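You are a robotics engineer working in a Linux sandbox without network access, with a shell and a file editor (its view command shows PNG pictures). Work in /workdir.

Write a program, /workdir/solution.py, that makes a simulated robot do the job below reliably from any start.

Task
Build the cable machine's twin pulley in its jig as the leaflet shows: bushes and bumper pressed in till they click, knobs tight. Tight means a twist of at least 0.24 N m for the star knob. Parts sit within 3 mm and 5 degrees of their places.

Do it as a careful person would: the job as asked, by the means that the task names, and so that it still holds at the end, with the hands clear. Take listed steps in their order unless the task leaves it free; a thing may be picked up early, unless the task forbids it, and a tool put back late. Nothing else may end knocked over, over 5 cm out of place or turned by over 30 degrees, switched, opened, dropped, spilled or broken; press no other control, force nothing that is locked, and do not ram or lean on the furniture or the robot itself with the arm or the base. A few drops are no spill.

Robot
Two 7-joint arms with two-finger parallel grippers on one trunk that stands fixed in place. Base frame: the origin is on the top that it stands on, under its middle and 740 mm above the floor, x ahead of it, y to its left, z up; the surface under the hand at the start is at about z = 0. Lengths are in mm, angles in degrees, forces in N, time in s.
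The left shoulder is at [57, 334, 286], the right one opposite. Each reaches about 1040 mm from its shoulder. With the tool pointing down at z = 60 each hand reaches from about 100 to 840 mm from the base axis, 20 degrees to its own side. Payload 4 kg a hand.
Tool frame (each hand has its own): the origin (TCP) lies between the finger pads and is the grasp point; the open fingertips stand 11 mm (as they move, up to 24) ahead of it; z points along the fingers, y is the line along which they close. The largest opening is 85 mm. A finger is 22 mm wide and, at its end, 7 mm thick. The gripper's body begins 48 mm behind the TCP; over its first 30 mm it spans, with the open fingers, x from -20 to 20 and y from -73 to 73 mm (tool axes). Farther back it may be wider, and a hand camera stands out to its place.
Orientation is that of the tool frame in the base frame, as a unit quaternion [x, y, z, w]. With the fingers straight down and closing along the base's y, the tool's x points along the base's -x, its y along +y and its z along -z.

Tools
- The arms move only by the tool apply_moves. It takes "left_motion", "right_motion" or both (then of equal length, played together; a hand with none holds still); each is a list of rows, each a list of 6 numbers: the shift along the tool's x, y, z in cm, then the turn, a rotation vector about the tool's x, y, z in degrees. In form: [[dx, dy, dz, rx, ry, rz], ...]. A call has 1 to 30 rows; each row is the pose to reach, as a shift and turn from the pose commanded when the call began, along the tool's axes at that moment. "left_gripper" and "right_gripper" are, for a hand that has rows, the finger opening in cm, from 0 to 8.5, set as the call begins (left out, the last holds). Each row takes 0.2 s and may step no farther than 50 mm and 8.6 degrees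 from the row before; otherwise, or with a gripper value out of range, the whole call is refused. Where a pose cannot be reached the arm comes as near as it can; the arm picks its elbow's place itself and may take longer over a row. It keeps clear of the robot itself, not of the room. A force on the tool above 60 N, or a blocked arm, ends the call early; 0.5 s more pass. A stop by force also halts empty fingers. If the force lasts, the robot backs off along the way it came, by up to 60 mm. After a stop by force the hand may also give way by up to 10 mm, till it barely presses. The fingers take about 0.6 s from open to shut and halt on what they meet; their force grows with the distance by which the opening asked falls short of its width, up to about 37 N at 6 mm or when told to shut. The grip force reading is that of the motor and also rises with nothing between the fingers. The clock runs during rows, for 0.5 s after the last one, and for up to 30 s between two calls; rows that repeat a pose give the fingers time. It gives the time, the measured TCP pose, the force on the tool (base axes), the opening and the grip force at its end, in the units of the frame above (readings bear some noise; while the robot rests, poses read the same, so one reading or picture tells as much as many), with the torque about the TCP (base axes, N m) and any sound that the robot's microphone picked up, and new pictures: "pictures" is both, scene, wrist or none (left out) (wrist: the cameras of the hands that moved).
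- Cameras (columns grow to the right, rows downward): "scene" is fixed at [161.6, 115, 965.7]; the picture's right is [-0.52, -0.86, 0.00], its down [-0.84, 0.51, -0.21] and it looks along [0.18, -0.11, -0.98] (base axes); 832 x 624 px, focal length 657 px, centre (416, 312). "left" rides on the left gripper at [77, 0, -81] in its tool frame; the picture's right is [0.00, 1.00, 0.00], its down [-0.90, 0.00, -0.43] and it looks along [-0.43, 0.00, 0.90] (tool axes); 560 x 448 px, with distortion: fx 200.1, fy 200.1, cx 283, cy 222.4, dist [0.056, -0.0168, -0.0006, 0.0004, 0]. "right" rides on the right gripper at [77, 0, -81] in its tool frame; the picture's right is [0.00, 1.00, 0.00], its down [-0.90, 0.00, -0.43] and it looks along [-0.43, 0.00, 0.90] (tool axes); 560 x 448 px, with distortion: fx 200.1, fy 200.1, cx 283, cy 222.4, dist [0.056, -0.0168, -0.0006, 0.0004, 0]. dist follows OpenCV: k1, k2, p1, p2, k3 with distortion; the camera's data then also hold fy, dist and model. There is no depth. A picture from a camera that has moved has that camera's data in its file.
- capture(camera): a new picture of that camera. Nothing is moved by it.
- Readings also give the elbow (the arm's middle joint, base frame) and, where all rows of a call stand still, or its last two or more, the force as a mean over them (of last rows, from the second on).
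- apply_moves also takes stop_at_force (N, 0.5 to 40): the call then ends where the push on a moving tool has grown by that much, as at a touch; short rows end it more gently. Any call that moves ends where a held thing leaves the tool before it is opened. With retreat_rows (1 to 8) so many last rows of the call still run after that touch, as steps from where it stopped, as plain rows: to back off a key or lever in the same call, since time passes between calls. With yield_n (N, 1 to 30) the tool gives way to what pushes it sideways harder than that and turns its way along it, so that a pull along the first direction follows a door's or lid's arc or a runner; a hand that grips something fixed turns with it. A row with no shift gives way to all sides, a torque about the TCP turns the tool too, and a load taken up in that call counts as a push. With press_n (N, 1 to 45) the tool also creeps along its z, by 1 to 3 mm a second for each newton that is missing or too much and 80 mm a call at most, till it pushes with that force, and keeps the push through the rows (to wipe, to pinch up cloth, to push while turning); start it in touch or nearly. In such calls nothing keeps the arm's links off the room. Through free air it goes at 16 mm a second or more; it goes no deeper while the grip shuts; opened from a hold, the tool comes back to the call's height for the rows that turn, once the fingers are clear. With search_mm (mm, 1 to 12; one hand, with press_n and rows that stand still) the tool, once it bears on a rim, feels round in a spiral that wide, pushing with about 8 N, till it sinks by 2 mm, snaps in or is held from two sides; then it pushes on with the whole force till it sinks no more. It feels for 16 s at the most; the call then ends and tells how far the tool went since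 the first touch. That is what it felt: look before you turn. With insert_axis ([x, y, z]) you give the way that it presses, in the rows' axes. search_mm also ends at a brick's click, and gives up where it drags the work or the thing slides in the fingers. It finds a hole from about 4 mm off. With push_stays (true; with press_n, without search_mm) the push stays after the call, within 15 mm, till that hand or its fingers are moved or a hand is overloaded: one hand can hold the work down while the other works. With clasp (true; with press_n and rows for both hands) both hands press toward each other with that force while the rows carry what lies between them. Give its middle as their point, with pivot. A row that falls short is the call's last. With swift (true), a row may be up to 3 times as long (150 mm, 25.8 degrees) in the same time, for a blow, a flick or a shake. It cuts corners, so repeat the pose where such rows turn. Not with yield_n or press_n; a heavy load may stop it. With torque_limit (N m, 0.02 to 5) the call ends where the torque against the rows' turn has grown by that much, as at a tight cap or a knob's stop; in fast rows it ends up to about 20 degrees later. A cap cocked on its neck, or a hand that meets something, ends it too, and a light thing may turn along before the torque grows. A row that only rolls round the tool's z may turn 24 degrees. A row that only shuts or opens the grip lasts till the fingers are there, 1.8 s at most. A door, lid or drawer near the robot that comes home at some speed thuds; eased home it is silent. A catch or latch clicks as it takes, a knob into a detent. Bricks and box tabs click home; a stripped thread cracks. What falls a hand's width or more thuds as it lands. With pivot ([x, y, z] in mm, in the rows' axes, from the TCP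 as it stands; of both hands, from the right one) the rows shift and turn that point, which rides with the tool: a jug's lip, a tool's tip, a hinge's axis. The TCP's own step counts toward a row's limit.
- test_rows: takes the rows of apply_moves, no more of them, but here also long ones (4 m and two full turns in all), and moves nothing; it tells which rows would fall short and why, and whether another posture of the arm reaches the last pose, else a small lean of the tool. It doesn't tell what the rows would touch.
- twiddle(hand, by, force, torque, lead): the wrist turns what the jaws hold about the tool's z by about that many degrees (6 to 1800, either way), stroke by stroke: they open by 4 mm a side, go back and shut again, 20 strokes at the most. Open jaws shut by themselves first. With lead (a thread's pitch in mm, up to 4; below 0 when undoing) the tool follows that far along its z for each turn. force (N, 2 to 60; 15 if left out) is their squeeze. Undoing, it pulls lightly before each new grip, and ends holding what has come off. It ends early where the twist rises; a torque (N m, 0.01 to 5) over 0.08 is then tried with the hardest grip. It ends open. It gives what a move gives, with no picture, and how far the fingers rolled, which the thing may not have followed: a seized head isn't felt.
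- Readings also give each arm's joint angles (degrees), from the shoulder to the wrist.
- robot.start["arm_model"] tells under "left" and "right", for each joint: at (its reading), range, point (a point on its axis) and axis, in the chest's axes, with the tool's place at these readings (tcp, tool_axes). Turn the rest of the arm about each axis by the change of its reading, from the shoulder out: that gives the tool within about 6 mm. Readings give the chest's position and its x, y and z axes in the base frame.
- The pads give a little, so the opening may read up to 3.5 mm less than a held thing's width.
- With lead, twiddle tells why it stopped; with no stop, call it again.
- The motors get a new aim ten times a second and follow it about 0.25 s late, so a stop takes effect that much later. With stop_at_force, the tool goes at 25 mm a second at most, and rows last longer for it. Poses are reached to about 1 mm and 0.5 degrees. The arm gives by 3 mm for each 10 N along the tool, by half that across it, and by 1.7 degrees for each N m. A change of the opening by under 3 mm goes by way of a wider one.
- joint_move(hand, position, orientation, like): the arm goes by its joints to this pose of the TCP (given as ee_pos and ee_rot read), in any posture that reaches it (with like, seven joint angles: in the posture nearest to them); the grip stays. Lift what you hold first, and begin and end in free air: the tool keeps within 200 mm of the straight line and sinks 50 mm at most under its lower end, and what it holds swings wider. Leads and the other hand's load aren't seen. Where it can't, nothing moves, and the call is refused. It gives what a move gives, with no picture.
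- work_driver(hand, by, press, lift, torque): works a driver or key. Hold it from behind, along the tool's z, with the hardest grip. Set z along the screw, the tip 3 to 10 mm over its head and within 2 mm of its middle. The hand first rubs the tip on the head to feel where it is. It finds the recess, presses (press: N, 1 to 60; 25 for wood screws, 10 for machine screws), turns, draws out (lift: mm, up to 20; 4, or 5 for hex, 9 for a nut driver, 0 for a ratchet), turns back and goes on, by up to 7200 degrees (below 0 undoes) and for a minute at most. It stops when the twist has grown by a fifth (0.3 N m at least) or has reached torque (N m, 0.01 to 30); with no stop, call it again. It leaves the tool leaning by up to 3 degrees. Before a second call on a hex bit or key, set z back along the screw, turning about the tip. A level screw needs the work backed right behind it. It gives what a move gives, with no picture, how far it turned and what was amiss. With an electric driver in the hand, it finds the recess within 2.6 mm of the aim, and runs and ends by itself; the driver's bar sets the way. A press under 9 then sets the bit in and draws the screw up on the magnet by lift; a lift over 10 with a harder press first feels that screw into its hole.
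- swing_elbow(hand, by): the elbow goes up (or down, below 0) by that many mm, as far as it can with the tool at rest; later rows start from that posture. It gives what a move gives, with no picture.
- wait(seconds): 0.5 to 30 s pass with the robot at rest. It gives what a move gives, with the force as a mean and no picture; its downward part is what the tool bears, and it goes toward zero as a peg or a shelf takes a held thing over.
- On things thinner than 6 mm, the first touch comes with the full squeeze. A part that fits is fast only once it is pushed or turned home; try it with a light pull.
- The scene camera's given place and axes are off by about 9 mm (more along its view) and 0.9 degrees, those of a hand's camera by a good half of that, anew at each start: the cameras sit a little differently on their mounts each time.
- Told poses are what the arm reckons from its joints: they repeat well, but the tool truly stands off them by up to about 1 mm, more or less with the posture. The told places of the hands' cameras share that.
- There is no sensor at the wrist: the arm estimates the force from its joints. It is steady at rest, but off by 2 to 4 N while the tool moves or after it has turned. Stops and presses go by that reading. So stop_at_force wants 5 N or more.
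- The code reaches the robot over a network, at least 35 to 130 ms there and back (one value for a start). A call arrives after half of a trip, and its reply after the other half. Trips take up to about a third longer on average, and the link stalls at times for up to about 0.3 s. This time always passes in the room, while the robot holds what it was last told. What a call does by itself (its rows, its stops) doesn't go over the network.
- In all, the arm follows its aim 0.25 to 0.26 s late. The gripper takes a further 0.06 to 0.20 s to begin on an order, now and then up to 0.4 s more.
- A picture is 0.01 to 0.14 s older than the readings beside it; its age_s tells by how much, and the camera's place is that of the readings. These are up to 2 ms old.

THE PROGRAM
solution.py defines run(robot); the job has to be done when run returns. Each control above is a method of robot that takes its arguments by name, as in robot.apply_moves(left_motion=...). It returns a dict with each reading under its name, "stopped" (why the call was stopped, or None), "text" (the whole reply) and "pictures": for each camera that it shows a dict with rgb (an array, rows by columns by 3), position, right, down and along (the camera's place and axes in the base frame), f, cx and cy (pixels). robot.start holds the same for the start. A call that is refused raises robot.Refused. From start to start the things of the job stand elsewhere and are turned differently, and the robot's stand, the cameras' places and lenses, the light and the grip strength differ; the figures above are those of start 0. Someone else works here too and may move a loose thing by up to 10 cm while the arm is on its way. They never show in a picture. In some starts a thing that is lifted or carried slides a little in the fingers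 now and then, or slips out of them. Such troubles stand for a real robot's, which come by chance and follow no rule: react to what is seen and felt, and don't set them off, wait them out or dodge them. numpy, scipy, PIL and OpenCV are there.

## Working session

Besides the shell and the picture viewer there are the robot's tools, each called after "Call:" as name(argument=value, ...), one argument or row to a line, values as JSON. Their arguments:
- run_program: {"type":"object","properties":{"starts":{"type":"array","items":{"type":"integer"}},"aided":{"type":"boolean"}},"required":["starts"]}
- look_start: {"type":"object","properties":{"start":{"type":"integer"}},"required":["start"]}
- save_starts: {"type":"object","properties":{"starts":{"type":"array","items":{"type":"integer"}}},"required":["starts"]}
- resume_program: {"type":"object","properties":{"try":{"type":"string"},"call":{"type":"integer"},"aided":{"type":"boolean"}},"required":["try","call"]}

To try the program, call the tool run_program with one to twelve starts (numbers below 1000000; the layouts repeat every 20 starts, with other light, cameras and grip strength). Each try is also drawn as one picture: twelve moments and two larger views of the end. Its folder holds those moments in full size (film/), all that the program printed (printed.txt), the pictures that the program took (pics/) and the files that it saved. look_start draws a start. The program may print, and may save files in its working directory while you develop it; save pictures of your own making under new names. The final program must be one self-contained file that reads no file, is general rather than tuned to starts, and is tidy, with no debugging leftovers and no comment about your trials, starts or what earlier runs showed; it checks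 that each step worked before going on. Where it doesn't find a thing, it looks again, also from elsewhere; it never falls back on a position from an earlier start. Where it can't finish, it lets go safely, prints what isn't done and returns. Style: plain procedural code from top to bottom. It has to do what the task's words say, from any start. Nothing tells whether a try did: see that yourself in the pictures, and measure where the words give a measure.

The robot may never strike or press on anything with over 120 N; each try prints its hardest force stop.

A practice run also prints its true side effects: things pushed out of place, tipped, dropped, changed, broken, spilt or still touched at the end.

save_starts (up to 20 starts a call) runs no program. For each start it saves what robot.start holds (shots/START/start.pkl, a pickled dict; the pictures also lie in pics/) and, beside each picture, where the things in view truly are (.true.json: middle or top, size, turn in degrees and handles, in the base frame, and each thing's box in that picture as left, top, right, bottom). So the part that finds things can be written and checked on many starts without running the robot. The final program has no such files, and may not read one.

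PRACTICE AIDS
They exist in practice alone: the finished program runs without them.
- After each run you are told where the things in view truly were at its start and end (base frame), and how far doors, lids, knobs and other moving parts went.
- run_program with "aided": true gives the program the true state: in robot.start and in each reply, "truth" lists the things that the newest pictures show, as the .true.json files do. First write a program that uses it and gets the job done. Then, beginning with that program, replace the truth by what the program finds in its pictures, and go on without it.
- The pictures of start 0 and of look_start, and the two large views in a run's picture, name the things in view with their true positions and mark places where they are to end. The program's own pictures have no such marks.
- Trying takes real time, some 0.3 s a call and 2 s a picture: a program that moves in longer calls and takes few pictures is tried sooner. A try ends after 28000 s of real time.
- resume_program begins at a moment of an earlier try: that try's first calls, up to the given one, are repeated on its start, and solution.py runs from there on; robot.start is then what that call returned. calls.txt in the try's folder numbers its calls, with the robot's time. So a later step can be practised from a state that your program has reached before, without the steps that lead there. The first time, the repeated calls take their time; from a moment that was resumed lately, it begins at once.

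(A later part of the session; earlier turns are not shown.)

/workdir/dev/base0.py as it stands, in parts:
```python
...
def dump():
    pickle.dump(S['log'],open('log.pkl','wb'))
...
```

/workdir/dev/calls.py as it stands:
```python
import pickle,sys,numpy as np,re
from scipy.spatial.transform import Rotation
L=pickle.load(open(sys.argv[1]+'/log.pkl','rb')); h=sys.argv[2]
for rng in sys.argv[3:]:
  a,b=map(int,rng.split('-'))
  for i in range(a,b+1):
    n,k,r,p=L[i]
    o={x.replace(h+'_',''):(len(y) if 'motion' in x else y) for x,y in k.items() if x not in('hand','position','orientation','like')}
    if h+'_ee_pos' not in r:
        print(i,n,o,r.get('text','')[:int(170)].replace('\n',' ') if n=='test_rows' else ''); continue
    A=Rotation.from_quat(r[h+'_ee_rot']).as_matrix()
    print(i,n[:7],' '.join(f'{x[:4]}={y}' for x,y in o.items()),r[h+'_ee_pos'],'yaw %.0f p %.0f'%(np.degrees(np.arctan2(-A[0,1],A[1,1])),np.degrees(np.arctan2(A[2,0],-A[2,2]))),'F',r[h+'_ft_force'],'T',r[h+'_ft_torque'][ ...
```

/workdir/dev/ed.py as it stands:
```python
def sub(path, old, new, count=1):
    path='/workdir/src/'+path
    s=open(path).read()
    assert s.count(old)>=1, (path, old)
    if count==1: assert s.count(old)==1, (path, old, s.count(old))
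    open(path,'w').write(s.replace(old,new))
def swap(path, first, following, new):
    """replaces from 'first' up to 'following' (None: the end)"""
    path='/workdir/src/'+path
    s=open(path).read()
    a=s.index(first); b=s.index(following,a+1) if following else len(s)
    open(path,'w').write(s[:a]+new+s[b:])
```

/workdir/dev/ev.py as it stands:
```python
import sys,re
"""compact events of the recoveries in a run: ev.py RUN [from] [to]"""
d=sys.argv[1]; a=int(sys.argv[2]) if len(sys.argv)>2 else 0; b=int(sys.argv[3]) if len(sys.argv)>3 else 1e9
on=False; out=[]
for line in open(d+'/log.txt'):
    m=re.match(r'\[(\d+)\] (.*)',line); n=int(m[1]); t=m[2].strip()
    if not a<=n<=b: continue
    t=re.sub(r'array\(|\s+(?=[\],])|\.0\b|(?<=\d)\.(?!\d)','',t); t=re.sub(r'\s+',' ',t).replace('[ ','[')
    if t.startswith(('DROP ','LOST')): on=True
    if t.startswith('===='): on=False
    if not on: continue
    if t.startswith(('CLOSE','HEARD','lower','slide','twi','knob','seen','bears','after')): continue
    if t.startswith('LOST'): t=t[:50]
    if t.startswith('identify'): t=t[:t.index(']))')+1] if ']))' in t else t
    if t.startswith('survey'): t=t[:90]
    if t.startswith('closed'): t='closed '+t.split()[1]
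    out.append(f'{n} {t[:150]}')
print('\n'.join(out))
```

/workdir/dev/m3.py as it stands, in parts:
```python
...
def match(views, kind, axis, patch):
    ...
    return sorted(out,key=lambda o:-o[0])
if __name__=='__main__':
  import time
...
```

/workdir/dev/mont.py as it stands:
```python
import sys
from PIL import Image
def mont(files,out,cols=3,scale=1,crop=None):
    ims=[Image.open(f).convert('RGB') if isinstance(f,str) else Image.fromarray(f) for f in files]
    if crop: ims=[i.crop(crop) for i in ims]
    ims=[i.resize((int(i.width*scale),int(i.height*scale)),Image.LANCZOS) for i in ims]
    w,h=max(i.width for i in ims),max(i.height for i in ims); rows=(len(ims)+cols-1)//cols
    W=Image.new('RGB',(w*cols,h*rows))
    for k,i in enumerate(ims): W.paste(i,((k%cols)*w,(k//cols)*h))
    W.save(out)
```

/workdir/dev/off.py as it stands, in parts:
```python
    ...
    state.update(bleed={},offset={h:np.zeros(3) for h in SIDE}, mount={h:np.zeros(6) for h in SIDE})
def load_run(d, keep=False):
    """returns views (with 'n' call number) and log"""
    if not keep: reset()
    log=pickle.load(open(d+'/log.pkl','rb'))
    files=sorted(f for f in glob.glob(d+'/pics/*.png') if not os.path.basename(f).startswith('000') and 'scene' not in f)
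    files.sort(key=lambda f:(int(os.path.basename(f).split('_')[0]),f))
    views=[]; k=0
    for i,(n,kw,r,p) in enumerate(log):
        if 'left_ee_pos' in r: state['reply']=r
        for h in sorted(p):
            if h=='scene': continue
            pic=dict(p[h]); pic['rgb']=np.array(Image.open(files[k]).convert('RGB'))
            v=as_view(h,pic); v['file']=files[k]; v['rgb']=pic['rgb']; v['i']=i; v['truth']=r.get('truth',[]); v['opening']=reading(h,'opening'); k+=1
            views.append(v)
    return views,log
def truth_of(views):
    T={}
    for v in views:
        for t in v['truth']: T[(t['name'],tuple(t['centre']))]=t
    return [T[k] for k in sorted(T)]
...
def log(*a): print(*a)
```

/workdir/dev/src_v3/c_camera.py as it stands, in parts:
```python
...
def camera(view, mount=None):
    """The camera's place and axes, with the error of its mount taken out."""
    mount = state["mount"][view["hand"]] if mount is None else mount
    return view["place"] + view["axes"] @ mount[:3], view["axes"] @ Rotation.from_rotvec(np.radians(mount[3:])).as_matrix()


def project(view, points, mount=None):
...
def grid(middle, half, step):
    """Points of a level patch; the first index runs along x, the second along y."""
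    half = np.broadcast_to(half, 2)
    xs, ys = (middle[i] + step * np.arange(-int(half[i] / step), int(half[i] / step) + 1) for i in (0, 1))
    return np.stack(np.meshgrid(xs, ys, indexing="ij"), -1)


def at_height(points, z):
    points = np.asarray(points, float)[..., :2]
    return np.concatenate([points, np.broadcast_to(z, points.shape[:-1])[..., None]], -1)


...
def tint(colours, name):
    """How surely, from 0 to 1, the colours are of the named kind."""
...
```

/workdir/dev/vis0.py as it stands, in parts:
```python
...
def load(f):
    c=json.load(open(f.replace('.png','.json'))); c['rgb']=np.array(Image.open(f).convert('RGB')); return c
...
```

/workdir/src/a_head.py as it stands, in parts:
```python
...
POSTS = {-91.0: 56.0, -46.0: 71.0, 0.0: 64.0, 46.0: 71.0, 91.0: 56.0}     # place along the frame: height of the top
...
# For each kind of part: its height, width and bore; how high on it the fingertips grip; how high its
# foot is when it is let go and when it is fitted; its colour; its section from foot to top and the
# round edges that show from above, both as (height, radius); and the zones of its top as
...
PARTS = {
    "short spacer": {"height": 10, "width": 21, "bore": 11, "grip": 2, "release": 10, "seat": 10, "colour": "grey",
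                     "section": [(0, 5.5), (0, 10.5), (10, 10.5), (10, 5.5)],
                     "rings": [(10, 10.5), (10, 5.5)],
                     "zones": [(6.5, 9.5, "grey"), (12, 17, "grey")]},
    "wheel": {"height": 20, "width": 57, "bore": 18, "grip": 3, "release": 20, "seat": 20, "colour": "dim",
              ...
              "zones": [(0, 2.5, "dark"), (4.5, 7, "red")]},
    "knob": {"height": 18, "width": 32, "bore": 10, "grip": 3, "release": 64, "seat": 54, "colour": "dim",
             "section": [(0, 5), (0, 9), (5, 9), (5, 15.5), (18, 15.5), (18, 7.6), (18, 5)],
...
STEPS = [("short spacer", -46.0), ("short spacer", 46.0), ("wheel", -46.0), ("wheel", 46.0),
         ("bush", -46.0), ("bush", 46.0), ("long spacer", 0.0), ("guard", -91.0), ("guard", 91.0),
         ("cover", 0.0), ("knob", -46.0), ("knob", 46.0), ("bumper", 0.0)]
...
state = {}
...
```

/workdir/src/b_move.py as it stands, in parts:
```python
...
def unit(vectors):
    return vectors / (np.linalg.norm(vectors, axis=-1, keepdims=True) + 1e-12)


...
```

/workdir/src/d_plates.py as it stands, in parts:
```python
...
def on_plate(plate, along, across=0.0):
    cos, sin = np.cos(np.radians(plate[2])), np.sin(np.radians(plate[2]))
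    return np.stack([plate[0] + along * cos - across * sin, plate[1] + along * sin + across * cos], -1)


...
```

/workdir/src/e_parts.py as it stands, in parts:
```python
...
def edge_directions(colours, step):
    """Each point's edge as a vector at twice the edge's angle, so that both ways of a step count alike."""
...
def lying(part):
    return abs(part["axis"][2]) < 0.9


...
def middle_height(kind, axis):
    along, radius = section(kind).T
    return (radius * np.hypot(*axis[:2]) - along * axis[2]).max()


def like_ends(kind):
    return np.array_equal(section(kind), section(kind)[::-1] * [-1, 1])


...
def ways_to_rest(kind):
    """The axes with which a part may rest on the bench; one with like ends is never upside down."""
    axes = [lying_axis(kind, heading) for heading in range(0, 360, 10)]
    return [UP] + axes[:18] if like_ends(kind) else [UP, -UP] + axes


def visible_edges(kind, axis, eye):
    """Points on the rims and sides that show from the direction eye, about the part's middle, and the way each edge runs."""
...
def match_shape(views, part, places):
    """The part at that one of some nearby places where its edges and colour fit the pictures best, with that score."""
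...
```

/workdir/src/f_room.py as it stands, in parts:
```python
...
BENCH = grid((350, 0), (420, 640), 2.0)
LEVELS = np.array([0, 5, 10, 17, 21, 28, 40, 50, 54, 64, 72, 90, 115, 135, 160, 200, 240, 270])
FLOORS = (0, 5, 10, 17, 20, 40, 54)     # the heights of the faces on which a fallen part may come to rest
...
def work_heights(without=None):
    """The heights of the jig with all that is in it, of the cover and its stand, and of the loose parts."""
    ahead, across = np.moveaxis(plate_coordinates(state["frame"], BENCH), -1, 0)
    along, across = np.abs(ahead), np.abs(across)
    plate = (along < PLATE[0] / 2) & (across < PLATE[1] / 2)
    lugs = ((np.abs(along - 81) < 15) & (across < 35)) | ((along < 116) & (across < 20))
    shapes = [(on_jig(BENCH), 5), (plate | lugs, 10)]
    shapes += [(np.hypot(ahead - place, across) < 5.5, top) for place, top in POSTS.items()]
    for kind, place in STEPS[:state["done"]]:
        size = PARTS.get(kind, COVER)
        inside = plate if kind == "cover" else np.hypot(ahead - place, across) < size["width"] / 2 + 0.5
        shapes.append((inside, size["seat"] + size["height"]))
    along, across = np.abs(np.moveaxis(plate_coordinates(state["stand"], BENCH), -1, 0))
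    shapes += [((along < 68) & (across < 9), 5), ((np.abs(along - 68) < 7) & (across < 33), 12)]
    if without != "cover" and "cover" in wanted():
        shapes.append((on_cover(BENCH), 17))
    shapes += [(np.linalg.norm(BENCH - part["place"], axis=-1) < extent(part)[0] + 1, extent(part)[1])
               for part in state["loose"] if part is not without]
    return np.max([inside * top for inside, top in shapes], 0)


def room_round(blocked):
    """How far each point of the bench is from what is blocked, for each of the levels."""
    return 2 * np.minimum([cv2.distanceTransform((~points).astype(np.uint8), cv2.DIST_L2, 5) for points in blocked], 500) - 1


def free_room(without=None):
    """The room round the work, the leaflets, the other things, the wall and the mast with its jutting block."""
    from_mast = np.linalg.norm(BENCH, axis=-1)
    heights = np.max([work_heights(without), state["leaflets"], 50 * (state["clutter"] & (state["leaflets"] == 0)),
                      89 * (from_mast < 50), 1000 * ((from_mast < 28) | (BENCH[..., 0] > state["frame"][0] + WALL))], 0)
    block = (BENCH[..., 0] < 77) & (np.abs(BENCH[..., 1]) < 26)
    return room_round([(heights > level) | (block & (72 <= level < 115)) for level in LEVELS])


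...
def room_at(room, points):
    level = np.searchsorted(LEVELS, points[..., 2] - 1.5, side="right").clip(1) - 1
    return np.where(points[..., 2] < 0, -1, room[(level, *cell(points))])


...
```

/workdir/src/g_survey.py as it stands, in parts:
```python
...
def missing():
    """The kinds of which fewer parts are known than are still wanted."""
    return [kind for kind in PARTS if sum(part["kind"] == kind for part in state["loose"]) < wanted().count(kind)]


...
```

```bash
cd /workdir; cat > dev/jigdata.py <<'E'
"""collects the close looks of the drop experiments into dev/jigdata.pkl"""
exec(open('/workdir/dev/off.py').read())
import re,ast
NAME={'short spacer':'short spacer','wheel':'pulley wheel','bush':'brass bush','guard':'cable guard','long spacer':'long spacer','knob':'star knob','bumper':'rubber bumper'}
out=[]
for d in sorted(sum((glob.glob('runs/%s_*'%a) for a in sys.argv[1:]),[])):
    views,L=load_run(d); lines=open(d+'/log.txt').read().split('\n')
    states=sorted(int(re.findall(r'state_(\d+)',f)[0]) for f in glob.glob(d+'/state_*.pkl'))
    for line in lines:
        m=re.match(r'\[(\d+)\] CLOSE (\d) \[(.*)\] (\d+) (\d+)',line)
        if not m or m[2]=='0': continue
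        n=int(m[1]); end=min(s for s in states if s>=n); S=pickle.load(open(d+'/state_%d.pkl'%end,'rb'))
        T=[l for l in lines if l.startswith('[%d]   TRUE'%end)]
        if not T: continue
        if 'FOUND' in T[0]: S['loose']=S['loose'][:-1]
        state.update(S); V=[v for v in views if v['i']<=n][-int(m[2]):]; spot=np.array(m[3].split(),float); kinds=missing()
        truth=[t for t in truth_of(V) if t['name'] in [NAME[k] for k in kinds] and np.abs(np.array(t['centre'][:2])-spot).max()<int(m[4])+15]
        truth=[t for t in truth if all(np.linalg.norm(np.array(t['centre'][:2])-on_plate(S['frame'],a))>4 for k,a in STEPS[:S['done']] if k in kinds) and all(np.linalg.norm(np.array(t['centre'][:2])-p['place'])>4 for p in S['loose'])]
        for v in V: v.pop('truth',None); v.pop('rgb',None); v['image']=v['image'].astype(np.float16)
        out.append(dict(run=d[5:],n=n,spot=spot,reach=int(m[4]),kinds=kinds,state={k:S[k] for k in S if k not in('first_clutter',)},views=V,truth=truth[-1] if truth else None))
    del views
os.makedirs('dev/jig',exist_ok=True)
for c in out: pickle.dump(c,open('dev/jig/%s_%04d.pkl'%(c['run'],c['n']),'wb'))
print(len(out),sum(c['truth'] is not None for c in out),sum(c['reach']>0 for c in out))
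E
python3 dev/jigdata.py 023; du -sh dev/jig; free -g | head -2
```

```text
               total        used        free      shared  buff/cache   available
Mem:               3           0           3           0           0           3bash:  6869 Killed                     python3 dev/jigdata.py 023
du: cannot access 'dev/jig': No such file or directory
```

```bash
cd /workdir; python3 - <<'E'
s=open('dev/off.py').read()
s=s.replace("def load_run(d, keep=False):","def load_run(d, keep=False, only=None):")
s=s.replace("            if h=='scene': continue\n","            if h=='scene': continue\n            if only is not None and not only(i): k+=1; continue\n")
open('dev/off.py','w').write(s)
s=open('dev/jigdata.py').read()
s=s.replace("views,L=load_run(d); lines","lines").replace("state.update(S); V=[v for v in views if v['i']<=n][-int(m[2]):];","V=load_run(d,only=lambda i:n-14<i<=n)[0][-int(m[2]):]; state.update(S);")
s=s.replace("        out.append(dict(","        c=(dict(").replace("    del views\n","        os.makedirs('dev/jig',exist_ok=True); pickle.dump(c,open('dev/jig/%s_%04d.pkl'%(c['run'],c['n']),'wb')); out.append(dict(truth=c['truth'],reach=c['reach']))\n")
s=s.replace("for c in out: pickle.dump(c,open('dev/jig/%s_%04d.pkl'%(c['run'],c['n']),'wb'))\n","")
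open('dev/jigdata.py','w').write(s)
E
python3 dev/jigdata.py 023; du -sh dev/jig; df -h /workdir | tail -1; python3 dev/calls.py runs/023_start10 right 201-234 | cut -c1-150
```

```text
367 96 168
2.6G	dev/jig
/dev/vda        252G  8.1G   74G  10% /
201 apply_m moti=14 stop=6 [376.0, -85.1, 80.1] yaw -90 p 0 F [0.3, 0.5, -0.3] T 0.01 w 23.5 d): the force on the tool changed by as much as 
202 apply_m moti=2 grip=3.3 [376.0, -85.1, 80.0] yaw -90 p 0 F [0.4, 0.7, -0.7] T 0.0 w 32.8  
203 apply_m moti=1 [376.1, -84.5, 112.2] yaw -90 p 0 F [-0.6, 0.3, -0.4] T -0.32 w 32.8  
204 apply_m moti=1 [375.7, -84.2, 98.8] yaw -90 p 0 F [1.1, 0.1, 0.1] T -0.06 w 32.8  
205 apply_m moti=3 grip=1.3 [376.6, -85.7, 100.3] yaw -90 p -0 F [1.1, 0.1, -0.6] T -0.11 w 12.8  
206 apply_m moti=2 [375.9, -84.4, 98.9] yaw -90 p 0 F [1.2, -0.8, -0.6] T 0.01 w 12.8  
207 apply_m moti=2 [375.9, -84.4, 98.9] yaw -90 p 0 F [1.3, -1.0, -0.6] T 0.01 w 12.8  
208 apply_m moti=2 [375.4, -85.4, 99.8] yaw -90 p 0 F [0.8, -0.5, -1.0] T -0.08 w 12.8  
209 apply_m moti=15 stop=38 [376.6, -84.7, 92.2] yaw -90 p -1 F [-1.1, 0.5, 4.1] T 0.01 w 12.8 d): the force on the tool changed by as much as 
210 apply_m moti=1 [375.8, -85.4, 98.7] yaw -90 p -0 F [-0.6, 0.0, 0.0] T 0.03 w 12.8  
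211 apply_m moti=7 grip=7.1 [376.3, -85.0, 94.5] yaw -130 p -0 F [-1.3, 1.2, 1.5] T 0.03 w 71.5  
212 apply_m moti=2 [376.2, -85.0, 94.4] yaw -130 p -0 F [-1.6, 1.1, 1.5] T 0.01 w 71.5  
213 apply_m moti=2 [375.2, -84.7, 94.5] yaw -130 p 0 F [-1.3, 1.4, 1.2] T -0.04 w 71.5  
214 apply_m moti=2 [376.4, -84.7, 94.3] yaw -130 p 0 F [-1.2, 1.1, 1.3] T 0.0 w 71.5  
215 apply_m moti=9 stop=8 [375.3, -84.7, 48.8] yaw -130 p -0 F [0.6, -1.2, 0.1] T 0.14 w 71.5  
216 apply_m moti=2 grip=0.0 [375.2, -85.0, 48.9] yaw -130 p 0 F [0.1, -0.9, 0.8] T -0.05 w 58.1  
217 apply_m moti=2 grip=7.1 [375.2, -85.1, 48.9] yaw -130 p 0 F [0.3, -1.1, 0.7] T -0.06 w 71.9  
218 apply_m moti=2 [375.1, -84.8, 95.7] yaw -130 p 0 F [-0.6, -0.4, -0.8] T -0.14 w 71.9  
219 apply_m moti=12 grip=7.1 [376.5, -85.2, 93.5] yaw -50 p -0 F [3.2, -0.1, -1.3] T -0.08 w 71.9  
220 apply_m moti=2 [375.6, -84.5, 94.4] yaw -50 p -0 F [3.7, 0.1, -1.2] T -0.08 w 71.9  
221 apply_m moti=2 [375.6, -84.5, 94.4] yaw -50 p -0 F [3.5, -0.1, -1.2] T -0.08 w 71.9  
222 apply_m moti=2 [376.3, -85.0, 94.5] yaw -50 p 0 F [3.0, -0.2, -0.8] T -0.03 w 71.9  
223 apply_m moti=10 stop=8 [375.5, -85.1, 49.0] yaw -50 p 0 F [-1.8, -0.3, -0.9] T -0.09 w 71.9  
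224 apply_m moti=2 grip=0.0 [375.7, -85.0, 49.4] yaw -50 p 0 F [-1.7, -0.4, -0.7] T -0.12 w 58.1  
225 apply_m moti=2 grip=7.1 [375.7, -85.0, 49.3] yaw -50 p 0 F [-1.6, -0.1, -0.7] T -0.11 w 71.5  
226 apply_m moti=1 [376.3, -84.8, 94.7] yaw -50 p 0 F [-1.2, 0.4, -0.2] T 0.08 w 71.5  
227 apply_m moti=1 [375.8, -84.9, 98.7] yaw -50 p -0 F [-2.2, -0.7, -0.4] T -0.02 w 71.5  
228 apply_m moti=7 grip=1.3 [376.4, -84.7, 100.4] yaw -90 p 0 F [-1.4, -0.8, -0.1] T -0.01 w 13.2  
229 apply_m moti=2 [375.6, -85.0, 98.9] yaw -90 p 0 F [-2.0, 0.2, -0.6] T 0.07 w 13.2  
230 apply_m moti=2 [375.9, -85.0, 99.2] yaw -90 p -0 F [-2.4, 0.0, -0.6] T 0.13 w 13.2  
231 apply_m moti=2 [376.1, -84.8, 99.1] yaw -90 p -0 F [-1.8, 0.7, 0.1] T -0.03 w 13.2  
232 apply_m moti=14 stop=38 [377.1, -84.8, 91.8] yaw -90 p -0 F [-1.4, -0.7, 2.4] T 0.03 w 12.3 d): the force on the tool changed by as much as 
233 apply_m moti=1 [375.6, -84.5, 98.4] yaw -90 p -0 F [-0.9, -0.5, -1.0] T 0.17 w 12.3  
234 apply_m moti=6 [376.7, -85.1, 364.9] yaw -90 p 0 F [0.0, -1.1, -0.8] T -0.04 w 12.3  
```

```bash
cd /workdir; ls runs/023_start10/film | tail -4; sed -n '/==== wheel -46/,/==== bush/p' runs/023_start10/log.txt | grep -E "====|lower|search|seen|slide|press" | cut -c1-200; python3 - <<'E'
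from PIL import Image
im=Image.open('/workdir/runs/023_start10/film.png'); print(im.size)
E
```

```text
08_208s.png
09_245s.png
10_307s.png
11_351s.png
[86] ==== wheel -46.0 139.2
[146]   slide -0.5 0.20799787 0.20799787 [376.3 -86.1 114.6  89.5   0.3] [ 0.6 -0.  22.7] ([376.0, -87.0, 104.0], [91.0, 118.0], 175, -67.0)
[151]   lower 18.8  [ -0.2   0.3 -60.2  -0.1   0.2] 57.2
[155]   seen 0.37768635 ([375.0, -83.0, 30.0], [16.0, 43.0], 173, -66.0)
[156] ==== wheel 46.0 240.9
[171]   slide 0.0 0.5775914 0.5775914 [374.8   6.  115.6  90.    0.2] [-0.2 -0.  22.8] ([375.0, 6.0, 103.0], [93.0, 113.0], 0, -20.0)
[176]   lower 19.7 ): the force on the tool changed by as muc [ -0.9   0.4 -59.3  -0.1   0.2] 57.6
[180]   seen 0.3852094 ([375.0, 6.0, 30.0], [20.0, 40.0], 0, -19.0)
[181] ==== bush -46.0 270.1
(1280, 1000)
```

View /workdir/runs/023_start10/film.png

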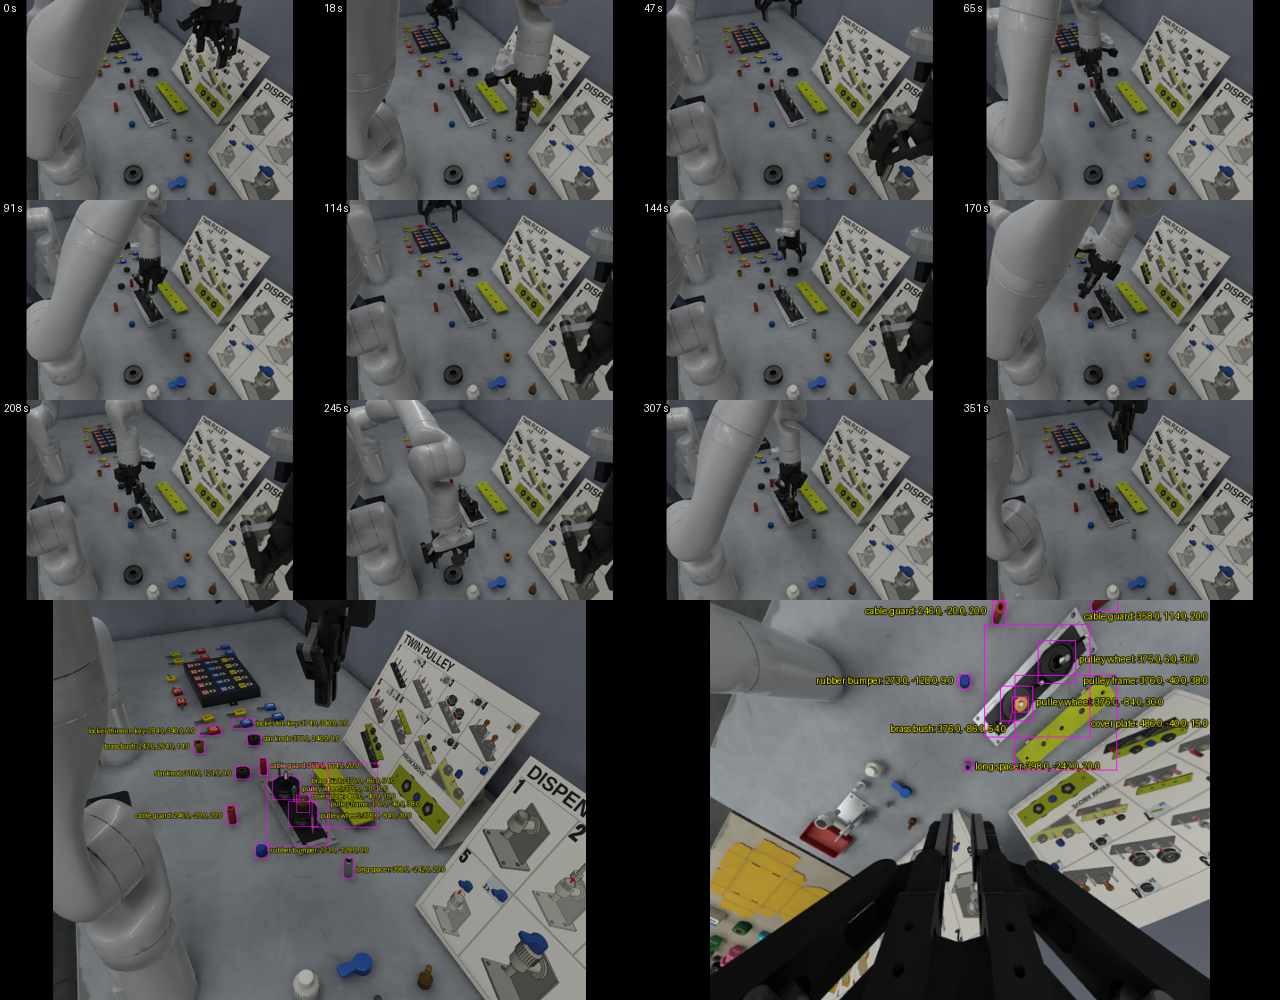

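```bash
cd /workdir
cat > dev/jig_coarse.py <<'E'
exec(open('/workdir/dev/off.py').read())
cv2.setNumThreads(1)
def load_case(f):
    c=pickle.load(open(f,'rb')); state.update(c['state'])
    for v in c['views']: v['image']=v['image'].astype(np.float32)
    return c
def coarse(views, spot, reach):
    heights = work_heights()
    room, matches = room_round([heights > level for level in LEVELS]), []
    for tile in grid(spot, reach, 24.0).reshape(-1, 2):
        places = grid(tile, 12, 1.5).reshape(-1, 2)
        for floor in FLOORS:
            free, unborne = (room_at(room, at_height(places, floor + rise)) for rise in (7, -1))
            for kind in missing():
                for axis in ways_to_rest(kind):
                    part = {"kind": kind, "floor": floor, "axis": axis}
                    radius = min(PARTS[kind]["width"], PARTS[kind]["height"] if lying(part) else np.inf) / 2
                    possible = (free > radius - 3) & (unborne < radius / 2)
                    if possible.any():
                        matches.append(match_shape(views, part, places[possible]))
    return sorted(matches, key=lambda part: -part["score"])[:60]
if __name__=='__main__':
    k=int(sys.argv[1]); os.makedirs('dev/jigc',exist_ok=True)
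    for f in sorted(glob.glob('dev/jig/*.pkl'))[k::2]:
        g=f.replace('/jig/','/jigc/')
        if os.path.exists(g): continue
        c=load_case(f); pickle.dump(coarse(c['views'],c['spot'],c['reach']),open(g,'wb'))
E
(OMP_NUM_THREADS=1 python3 dev/jig_coarse.py 0 & OMP_NUM_THREADS=1 python3 dev/jig_coarse.py 1 & wait) > /tmp/coarse.log 2>&1 &
sleep 2; grep -h -B1 -A1 "press 1[0-9]\|press [3-9]\." runs/01[0-8]*/log.txt | cut -c1-100 | head -12; sed -n '/DROP wheel \[ 279/,$p' runs/023_start2/log.txt | grep -E "DROP|====|identify|plan|closed|grasp|look|put|STOP" | cut -c1-150 | head -20
```

```text
[318] DROP wheel [ 279.4 -112.3] ([275.0, -85.0, 30.0], [20.0, 40.0], 180, 168.0)
[364] identify [(0.11, 'wheel', array([ 135.9, -294.8]), 0, array([-0.8,  0.6,  0. ])), (0.11, 'wheel', array([ 127.9, -297.8]), 0, array([-0.9,  0.3,
[376] identify [(0.16, 'wheel', array([17.4, 44.2]), 0, array([0., 1., 0.])), (0.12, 'wheel', array([32.4, 47.2]), 0, array([-0.2,  1. ,  0. ])), (0.1
[440] identify [(0.28, 'wheel', array([324.6, -76.8]), 40, array([1., 0., 0.])), (0.27, 'wheel', array([325.6, -65.8]), 40, array([1., 0., 0.])), (0.2
[442] plan right [ 324.6  -76.8   61.8 -180.     0. ] 73 2
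[444] look wheel [324.6 -76.8] [322.6 -80.8] 0.1 0.1
[472] identify [(0.07, 'wheel', array([519., 176.]), 0, array([-0.6,  0.8,  0. ])), (0.06, 'wheel', array([513. , 173.5]), 0, array([-0.3,  0.9,  0. ]
[501] identify [(0.09, 'wheel', array([  86.6, -354. ]), 0, array([-0.5,  0.9,  0. ])), (0.08, 'wheel', array([  92.6, -348.5]), 0, array([-0.6,  0.8,
[508] identify [(0.01, 'wheel', array([ 341.7, -541.7]), 0, array([0., 0., 1.])), (0.01, 'wheel', array([ 333.7, -539.7]), 0, array([0.5, 0.9, 0. ])),
[572] identify [(0.29, 'wheel', array([325.6, -70.3]), 40, array([1., 0., 0.])), (0.28, 'wheel', array([325.6, -77.8]), 40, array([1., 0., 0.])), (0.2
[574] plan right [ 325.6  -70.3   61.8 -180.     0. ] 73 2
[576] look wheel [325.6 -70.3] [320.6 -65.3] 0.1 0.1
[601] identify [(0.04, 'wheel', array([482.6, -27.5]), 0, array([-0.9,  0.5,  0. ])), (0.03, 'wheel', array([481.1, -27.5]), 0, array([-0.8,  0.6,  0.
[613] identify [(0.22, 'wheel', array([491.5,  35.1]), 0, array([-1. ,  0.2,  0. ])), (0.17, 'wheel', array([491.5,  39.1]), 0, array([1., 0., 0.])), 
[623] identify [(0.03, 'wheel', array([481.6, 112. ]), 0, array([-1. ,  0.2,  0. ])), (0.03, 'wheel', array([484.1, 109. ]), 0, array([1. , 0.2, 0. ])
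[633] identify [(0.07, 'wheel', array([528.1, 174.1]), 0, array([-0.3,  0.9,  0. ])), (0.06, 'wheel', array([526.1, 172.6]), 0, array([-0.6,  0.8,  0.
[642] identify [(0.04, 'wheel', array([ 360.6, -538.5]), 0, array([1. , 0.2, 0. ])), (0.04, 'wheel', array([ 356.6, -538.5]), 0, array([1., 0., 0.])),
[706] identify [(0.32, 'wheel', array([325.6, -77.8]), 40, array([1., 0., 0.])), (0.32, 'wheel', array([325.6, -77.8]), 40, array([1., 0., 0.])), (0.2
[708] plan right [ 325.6  -77.8   61.8 -180.     0. ] 73 2
[710] look wheel [325.6 -77.8] [322.6 -82.8] 0.09 0.09
```

```bash
cd /workdir; pkill -f jig_coarse; rm -rf dev/jigc; cat > dev/m5.py <<'E'
# candidate new matching code
def all_axes(kind):
    """Directions all round, some 18 degrees apart; a part with like ends is never upside down."""
    return [np.array([np.sin(tilt) * np.cos(heading), np.sin(tilt) * np.sin(heading), np.cos(tilt)])
            for tilt in np.radians(np.arange(0, 91 if like_ends(kind) else 181, 18))
            for heading in np.linspace(0, 2 * np.pi, max(round(20 * np.sin(tilt)), 1), endpoint=False)]

def shape_scores(views, kind, axis, middles, blur):
    middle = middles.mean(0)
    edges, colour, count = 0.0, 0.0, 0
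    for view in views:
        if blur not in view:
            view[blur] = edge_directions(view["image"], 0.6 / blur).astype(np.float32)
        if kind not in view:
            view[kind] = tint(view["image"], PARTS[kind]["colour"]).astype(np.float32)
        points, ways = (values[::round(blur / 0.6)] for values in visible_edges(kind, axis, unit(camera(view)[0] - middle)))
        outline, ahead, inside = project(view, middle + [points, points + 0.1 * ways, 0.75 * points]).astype(np.float32)
        shifts = (project(view, middles) - project(view, middle)).astype(np.float32)[:, None]
        right, down = unit(ahead - outline).T
        seen = cv2.remap(view[blur], outline + shifts, None, cv2.INTER_LINEAR)
        clear = cv2.remap(view["clear"], outline + shifts, None, cv2.INTER_NEAREST)
        edges = edges + (seen[..., 0] * clear) @ (right ** 2 - down ** 2) - (seen[..., 1] * clear) @ (2 * right * down)
        colour = colour + (cv2.remap(view[kind], inside + shifts, None, cv2.INTER_LINEAR) * clear).sum(1)
        count = count + clear.sum(1)
    count = np.maximum(count, 0.5 * len(points))
    return edges / count * np.minimum(colour / count / 0.4, 1)

def may_rest(room, kind, axis, middles):
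    size = PARTS[kind]; floor = middles[:, 2] - middle_height(kind, axis)
    inner, outer = min(size["width"], size["height"]) / 2, np.hypot(size["width"], size["height"]) / 2
    return ((floor > -1.5) & (room_at(room, middles) > inner - 3) & (room_at(room, at_height(middles, floor - 2)) < outer))

def best_of(views, room, kind, axes, offsets, near, blur):
    best = {"score": -1}
    for axis in axes:
        middles = near(axis) + offsets
        middles = middles[may_rest(room, kind, axis, middles)]
        if len(middles):
            scores = shape_scores(views, kind, axis, middles, blur)
            if scores.max() > best["score"]:
                best = {"kind": kind, "axis": axis, "middle": middles[scores.argmax()], "score": float(scores.max())}
    return best

CUBE = np.stack(np.meshgrid(*[np.arange(-2, 3)] * 3), -1).reshape(-1, 3)
def refine(views, room, part):
    for blur, step, turn in ((1.5, 1.5, 0.16), (1.5, 1.0, 0.12), (1.5, 1, 0.08), (0.6, 0.7, 0.08), (0.6, 0.5, 0.05), (0.6, 0.4, 0.04)):
        aside = np.linalg.svd(part["axis"][None])[2][1:]
        axes = unit(part["axis"] + turn * grid((0, 0), 1, 1).reshape(-1, 2) @ aside)
        middle = part["middle"]
        part = best_of(views, room, part["kind"], axes, step * CUBE, lambda axis: middle, blur)
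    return part

def coarse(views, room, spot, reach):
    found = []
    offsets = np.concatenate([at_height(grid((0, 0), 15, 3.0).reshape(-1, 2), floor) for floor in range(0, 57, 4)])
    for tile in grid(spot, reach, 33.0).reshape(-1, 2):
        for kind in missing():
            for axis in all_axes(kind):
                found.append(best_of(views, room, kind, [axis], offsets, lambda axis: np.r_[tile, middle_height(kind, axis)], 1.5))
    found = sorted([p for p in found if p["score"] > 0], key=lambda part: -part["score"]); keep = []
    for part in found:
        if len(keep) < 20 and sum(np.linalg.norm(part["middle"] - other["middle"]) < 10 for other in keep) < 5:
            keep.append(part)
    return keep
E
cat > dev/jig_eval.py <<'E'
exec(open('/workdir/dev/off.py').read())
exec(open('/workdir/dev/m5.py').read())
import time
cv2.setNumThreads(1)
def load_case(f):
    c=pickle.load(open(f,'rb')); state.update(c['state'])
    for v in c['views']: v['image']=v['image'].astype(np.float32)
    h=work_heights(); c['room']=room_round([h>l for l in LEVELS])
    return c
if __name__=='__main__':
    k=int(sys.argv[1]); out=sys.argv[2]; os.makedirs(out,exist_ok=True)
    for f in open('dev/cases.txt').read().split()[k::2]:
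        g=out+'/'+os.path.basename(f)
        if os.path.exists(g): continue
        c=load_case(f); t=time.time(); C=coarse(c['views'],c['room'],c['spot'],33 if c['reach'] else 0); t1=time.time()
        R=[refine(c['views'],c['room'],p) for p in C]
        pickle.dump(dict(coarse=C,fine=R,truth=c['truth'],kinds=c['kinds'],reach=c['reach'],spot=c['spot'],time=(t1-t,time.time()-t1)),open(g,'wb'))
E
python3 - <<'E'
import glob,pickle,numpy as np
seen=[]; keep=[]
for f in sorted(glob.glob('/workdir/dev/jig/*.pkl')):
    c=pickle.load(open(f,'rb'))
    key=(c['run'],c['state']['done'],c['reach'])
    if any(k==key and np.linalg.norm(s-c['spot'])<15 and t==(c['truth'] or {}).get('tilt') for k,s,t in seen): continue
    seen.append((key,c['spot'],(c['truth'] or {}).get('tilt')))
    if c['truth'] is None and c['reach']==0 and np.linalg.norm(c['spot']-c['state']['frame'][:2])>330: continue
    keep.append((f,c['truth'] is not None,c['reach']))
open('/workdir/dev/cases.txt','w').write('\n'.join(k[0] for k in keep))
print(len(keep),sum(k[1] for k in keep),sum(k[2]>0 for k in keep))
E
time (OMP_NUM_THREADS=1 timeout 560 python3 dev/jig_eval.py 0 dev/e1 & OMP_NUM_THREADS=1 timeout 560 python3 dev/jig_eval.py 1 dev/e1 & wait); ls dev/e1 | wc -l
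```

```text
184 80 102
96
real	9m20.017s
user	18m19.924s
sys	0m4.968s
```

```bash
cd /workdir; (OMP_NUM_THREADS=1 timeout 570 python3 dev/jig_eval.py 0 dev/e1 & OMP_NUM_THREADS=1 timeout 570 python3 dev/jig_eval.py 1 dev/e1 & wait); ls dev/e1 | wc -l
cat > dev/jig_show.py <<'E'
import glob,pickle,numpy as np,sys,os
F={}; rows=[]
for f in sorted(glob.glob(sys.argv[1]+'/*.pkl')):
    e=pickle.load(open(f,'rb')); T=e['truth']; R=sorted([p for p in e['fine'] if p['score']>0],key=lambda p:-p['score']); k=e['kinds'][0]
    near=[p for p in R if T and np.linalg.norm(p['middle'][:2]-T['centre'][:2])<12]; far=[p for p in R if not T or np.linalg.norm(p['middle'][:2]-T['centre'][:2])>30]
    if far: F.setdefault(k,[]).append((round(far[0]['score'],2),os.path.basename(f)[9:-4]))
    if T:
        p=near[0] if near else None
        if p is None: rows.append((k,0,'%s none T%s tilt %d'%(os.path.basename(f)[9:-4],T['centre'],T['tilt']))); continue
        t=np.degrees(np.arccos(p['axis'][2])); d=p['middle']-T['centre']; dt=min(abs(t-T['tilt']),abs(180-t-T['tilt'])) if k in('wheel','guard','long spacer','short spacer') else abs(t-T['tilt'])
        bad=np.abs(d).max()>3 or dt>9 or p['score']<0.45
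        rows.append((k,p['score'],('%s z%d t%d d%s dt%d'%(os.path.basename(f)[9:-4],T['centre'][2],T['tilt'],d.round().astype(int).tolist(),dt)) if bad else None))
for k in sorted({r[0] for r in rows}|set(F)):
    print(k,'good:',sorted(round(r[1],2) for r in rows if r[0]==k and r[2] is None)); print('   false:',sorted(F.get(k,[]))[::-1][:4])
    for r in rows:
        if r[0]==k and r[2]: print('   %.2f'%r[1],r[2])
E
```

```text
184
```

```bash
cd /workdir; ls dev/e1 | wc -l; python3 dev/jig_show.py dev/e1
```

```text
184
bumper good: [0.46, 0.57, 0.58, 0.62, 0.66]
   false: [(0.24, '6_1139'), (0.2, '4_1075'), (0.08, '6_1119'), (0.07, '6_1109')]
bush good: [0.47, 0.51, 0.59, 0.6, 0.62, 0.63, 0.63, 0.65, 0.66]
   false: [(0.25, '0_0328'), (0.24, '0_0338'), (0.22, '0_0348'), (0.03, '6_0248')]
   0.39 0_0262 z14 t97 d[-1, 0, 0] dt1
   0.43 0_0338 z14 t97 d[0, 0, 0] dt4
   0.41 1_0322 z13 t95 d[-1, 0, 0] dt0
   0.40 6_0278 z31 t0 d[0, 3, 2] dt14
   0.43 6_0383 z11 t80 d[0, 0, -1] dt1
   0.44 6_0416 z11 t80 d[1, 1, 0] dt6
guard good: [0.53, 0.55, 0.55, 0.57, 0.58, 0.61, 0.62, 0.62, 0.63, 0.64, 0.64, 0.65, 0.66, 0.68, 0.7, 0.72]
   false: [(0.32, '7_0804'), (0.25, '9_0653'), (0.09, '7_0814'), (0.08, '9_0663')]
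knob good: [0.51, 0.52, 0.54, 0.55, 0.55, 0.56, 0.56, 0.59, 0.59, 0.6, 0.61]
   false: [(0.39, '4_0484'), (0.38, '4_0514'), (0.38, '4_0474'), (0.38, '11_0772')]
   0.43 11_0835 z16 t90 d[-1, 0, 0] dt1
   0.42 4_0606 z16 t90 d[0, -1, 0] dt0
   0.40 4_0815 z16 t90 d[1, -1, -1] dt0
   0.33 6_0746 z16 t90 d[0, 4, 0] dt12
   0.44 9_0932 z16 t90 d[-1, 0, -1] dt7
   0.39 9_0964 z16 t90 d[1, 0, -2] dt2
   0.43 9_1104 z16 t90 d[1, 0, -2] dt0
long spacer good: [0.52, 0.53, 0.56, 0.58]
   false: [(0.34, '5_0470'), (0.34, '5_0446'), (0.32, '5_0458'), (0.25, '5_0502')]
   0.38 4_0266 z8 t90 d[3, 1, 0] dt2
   0.38 7_0292 z11 t99 d[-1, 1, -1] dt3
short spacer good: [0.53, 0.58, 0.6, 0.61, 0.62, 0.65, 0.68, 0.7]
   false: [(0.63, '2_0112'), (0.44, '11_0210'), (0.38, '5_0129'), (0.38, '3_0191')]
   0.54 2_0134 z15 t0 d[-2, -4, -1] dt24
   0.34 3_0087 z10 t90 d[0, 0, 1] dt3
   0.00 5_0107 none T[330.0, -63.0, 15.0] tilt 0
wheel good: [0.63, 0.63, 0.64, 0.64, 0.64, 0.66, 0.67]
   false: [(0.68, '9_0335'), (0.66, '2_0264'), (0.42, '8_0608'), (0.35, '8_0236')]
   0.24 8_0469 z38 t33 d[6, -8, 10] dt19
   0.22 8_0479 z30 t0 d[9, 4, 21] dt57
```

```bash
cd /workdir
cat > dev/jig_draw.py <<'E'
exec(open('/workdir/dev/jig_eval.py').read().split("if __name__")[0])
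rows=[]
for name in sys.argv[2:]:
    want_true=name.endswith('t'); name=name.rstrip('t')
    f=glob.glob('dev/jig/*_start%s.pkl'%name)[0]; c=load_case(f); e=pickle.load(open(sys.argv[1]+'/'+os.path.basename(f),'rb'))
    R=sorted([p for p in e['fine'] if p['score']>0],key=lambda p:-p['score']); p=R[0]
    at=np.array(c['truth']['centre'],float) if want_true else p['middle']
    print(name,round(p['score'],2),p['kind'],p['middle'].round(),p['axis'].round(1),c['truth'] and c['truth']['centre'])
    ims=[]
    for v in (c['views']*3)[:3]:
        u=project(v,at); r=45 if p['kind']=='wheel' else 35; s=100/r
        im=cv2.warpAffine(u8(v['image']**0.7,150),np.array([[s,0,100-s*u[0]],[0,s,100-s*u[1]]]),(200,200),flags=cv2.INTER_CUBIC)
        pts,_=visible_edges(p['kind'],p['axis'],unit(camera(v)[0]-p['middle']))
        for q in (project(v,p['middle']+pts[::2])-u)*s+100: cv2.circle(im,tuple(int(x) for x in q),0,(0,255,0),-1)
        ims.append(im)
    cv2.putText(ims[0],name,(2,14),0,0.5,(255,255,0),1); rows.append(np.hstack(ims))
if len(rows)%2: rows.append(rows[0]*0)
Image.fromarray(np.vstack([np.hstack(rows[i:i+2]) for i in range(0,len(rows),2)])).save('v/m.png')
E
python3 dev/jig_draw.py dev/e1 2_0112 5_0107t 2_0134t 11_0210 4_0484 11_0772 6_0746t 9_0964t 8_0469t 8_0608
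```

```text
2_0112 0.63 short spacer [320. -76.  48.] [-1.   0.   0.2] None
5_0107 0.37 short spacer [ 328. -140.   22.] [ 0.1 -1.   0.2] [330.0, -63.0, 15.0]
2_0134 0.54 short spacer [293.  -0.  14.] [0.3 0.3 0.9] [295.0, 4.0, 15.0]
11_0210 0.53 short spacer [402. 145.  13.] [-0.1 -0.1  1. ] [402.0, 145.0, 15.0]
4_0484 0.39 knob [411. 129.  58.] [-1.   0.   0.2] None
11_0772 0.38 knob [415. 100.  60.] [-1.  -0.   0.3] None
6_0746 0.33 knob [437.  20.  16.] [-0.2 -1.   0.2] [437.0, 16.0, 16.0]
9_0964 0.39 knob [298. 110.  14.] [-0.2  1.  -0. ] [297.0, 111.0, 16.0]
8_0469 0.28 wheel [364. -41.  61.] [1. 0. 0.] [327.0, -81.0, 38.0]
8_0608 0.42 wheel [ -9. -22.  31.] [0.  1.  0.1] None
```

View /workdir/v/m.png

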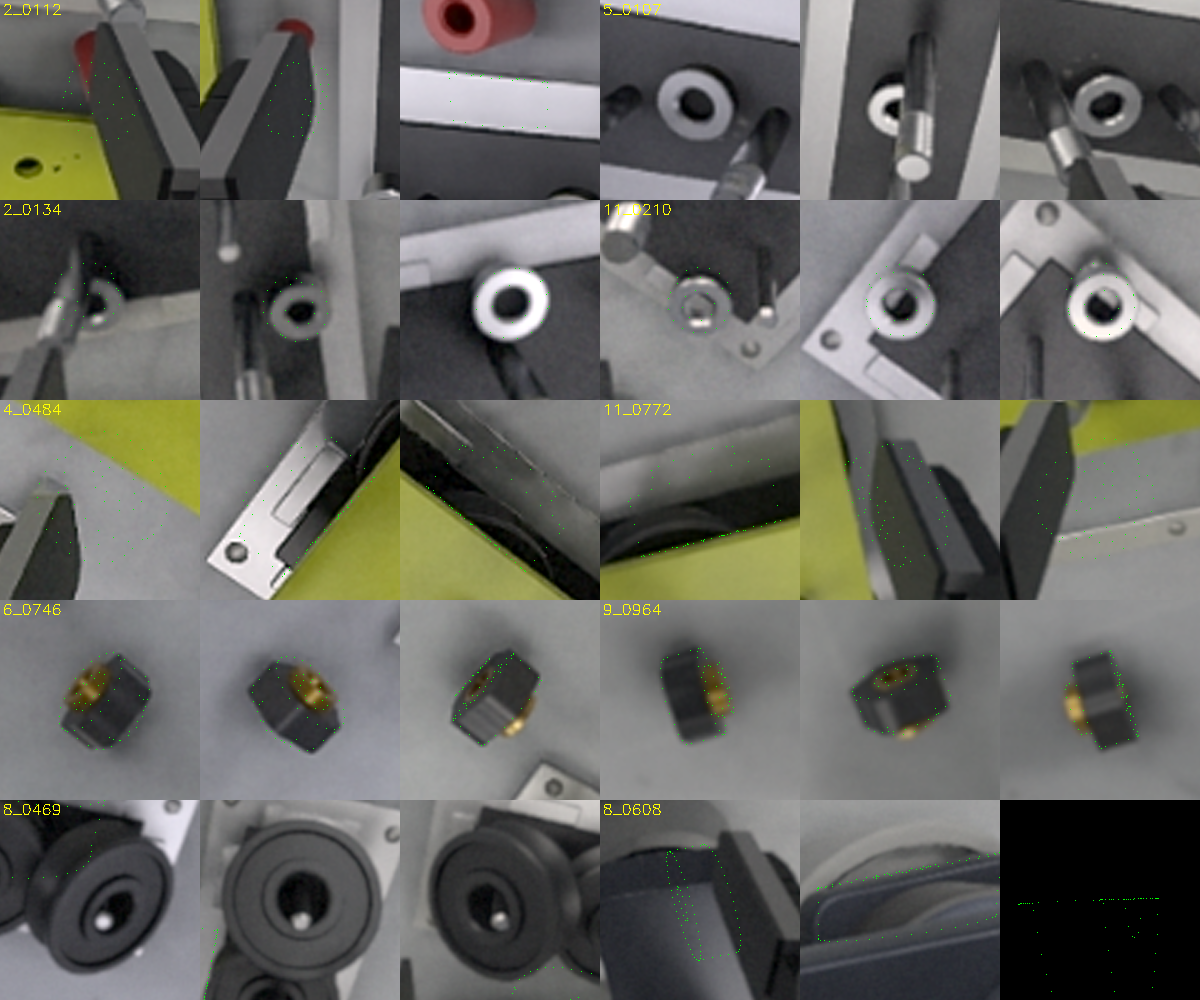

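```bash
cd /workdir; python3 - <<'E'
exec(open('/workdir/dev/ed.py').read())
import re
s=open('src/a_head.py').read()
s=s.replace('"seat": 54, "colour": "dim",','"seat": 54, "colours": {"dim": 0.4, "brass": 0.06},')
s=re.sub(r'"colour": "(\w+)"',r'"colours": {"\1": 0.4}',s)
s=s.replace("when it is fitted; its colour; its section","when it is fitted; the least shares of its colours; its section")
open('src/a_head.py','w').write(s)
sub('f_room.py','''    shapes += [(np.hypot(ahead - place, across) < 5.5, top) for place, top in POSTS.items()]
''','')
sub('f_room.py','''"""The heights of the jig with all that is in it, of the cover and its stand, and of the loose parts."""''','''"""The heights of the jig with the frame's plate and the fitted parts, of the cover and its stand, and of the loose parts."""''')
sub('f_room.py','''    heights = np.max([work_heights(without), state["leaflets"],''','''    posts = [top * (np.linalg.norm(BENCH - on_plate(state["frame"], along), axis=-1) < 5.5) for along, top in POSTS.items()]
    heights = np.max([*posts, work_heights(without), state["leaflets"],''')
s=open('dev/m5.py').read()
a=s.index('def shape_scores'); b=s.index('def may_rest')
s=s[:a]+'''def shape_scores(views, kind, axis, middles, blur):
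    middle, shares = middles.mean(0), PARTS[kind]["colours"]
    edges, colours, count, total = 0.0, 0.0, 0, 0
    for view in views:
        if blur not in view:
            view[blur] = edge_directions(view["image"], 0.6 / blur).astype(np.float32)
        if kind not in view:
            view[kind] = [tint(view["image"], name).astype(np.float32) / share for name, share in shares.items()]
        points, ways = (values[::round(blur / 0.6)] for values in visible_edges(kind, axis, unit(camera(view)[0] - middle)))
        outline, ahead, inside = project(view, middle + [points, points + 0.1 * ways, 0.75 * points]).astype(np.float32)
        shifts = (project(view, middles) - project(view, middle)).astype(np.float32)[:, None]
        right, down = unit(ahead - outline).T
        seen = cv2.remap(view[blur], outline + shifts, None, cv2.INTER_LINEAR)
        clear = cv2.remap(view["clear"], outline + shifts, None, cv2.INTER_NEAREST)
        edges = edges + (seen[..., 0] * clear) @ (right ** 2 - down ** 2) - (seen[..., 1] * clear) @ (2 * right * down)
        colours = colours + np.array([(cv2.remap(field, inside + shifts, None, cv2.INTER_LINEAR) * clear).sum(1) for field in view[kind]])
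        count, total = count + clear.sum(1), total + len(points)
    count = np.maximum(count, 0.75 * total)
    return edges / count * np.minimum(colours / count, 1).prod(0)

'''+s[b:]
open('dev/m5.py','w').write(s)
E
(OMP_NUM_THREADS=1 python3 dev/jig_eval.py 0 dev/e2 & OMP_NUM_THREADS=1 python3 dev/jig_eval.py 1 dev/e2 & wait) > /tmp/e2.log 2>&1 &
sleep 1; for n in 0 8; do python3 - <<E
import pickle,numpy as np
L=pickle.load(open('/workdir/runs/023_start$n/log.pkl','rb'))
prev=None
for i,(n,k,r,p) in enumerate(L):
    for t in r.get('truth',[]):
        if t['name']=='tap leaflet' and (prev is None or np.abs(np.array(t['centre'])-prev).max()>3): print($n,i,t['centre'],t['yaw']); prev=np.array(t['centre'])
E
done
```

```text
0 25 [565.0, -510.0, 133.0] -90.0
0 311 [633.0, -506.0, 133.0] -77.0
8 25 [515.0, -510.0, 133.0] -90.0
8 435 [602.0, -520.0, 133.0] -76.0
```

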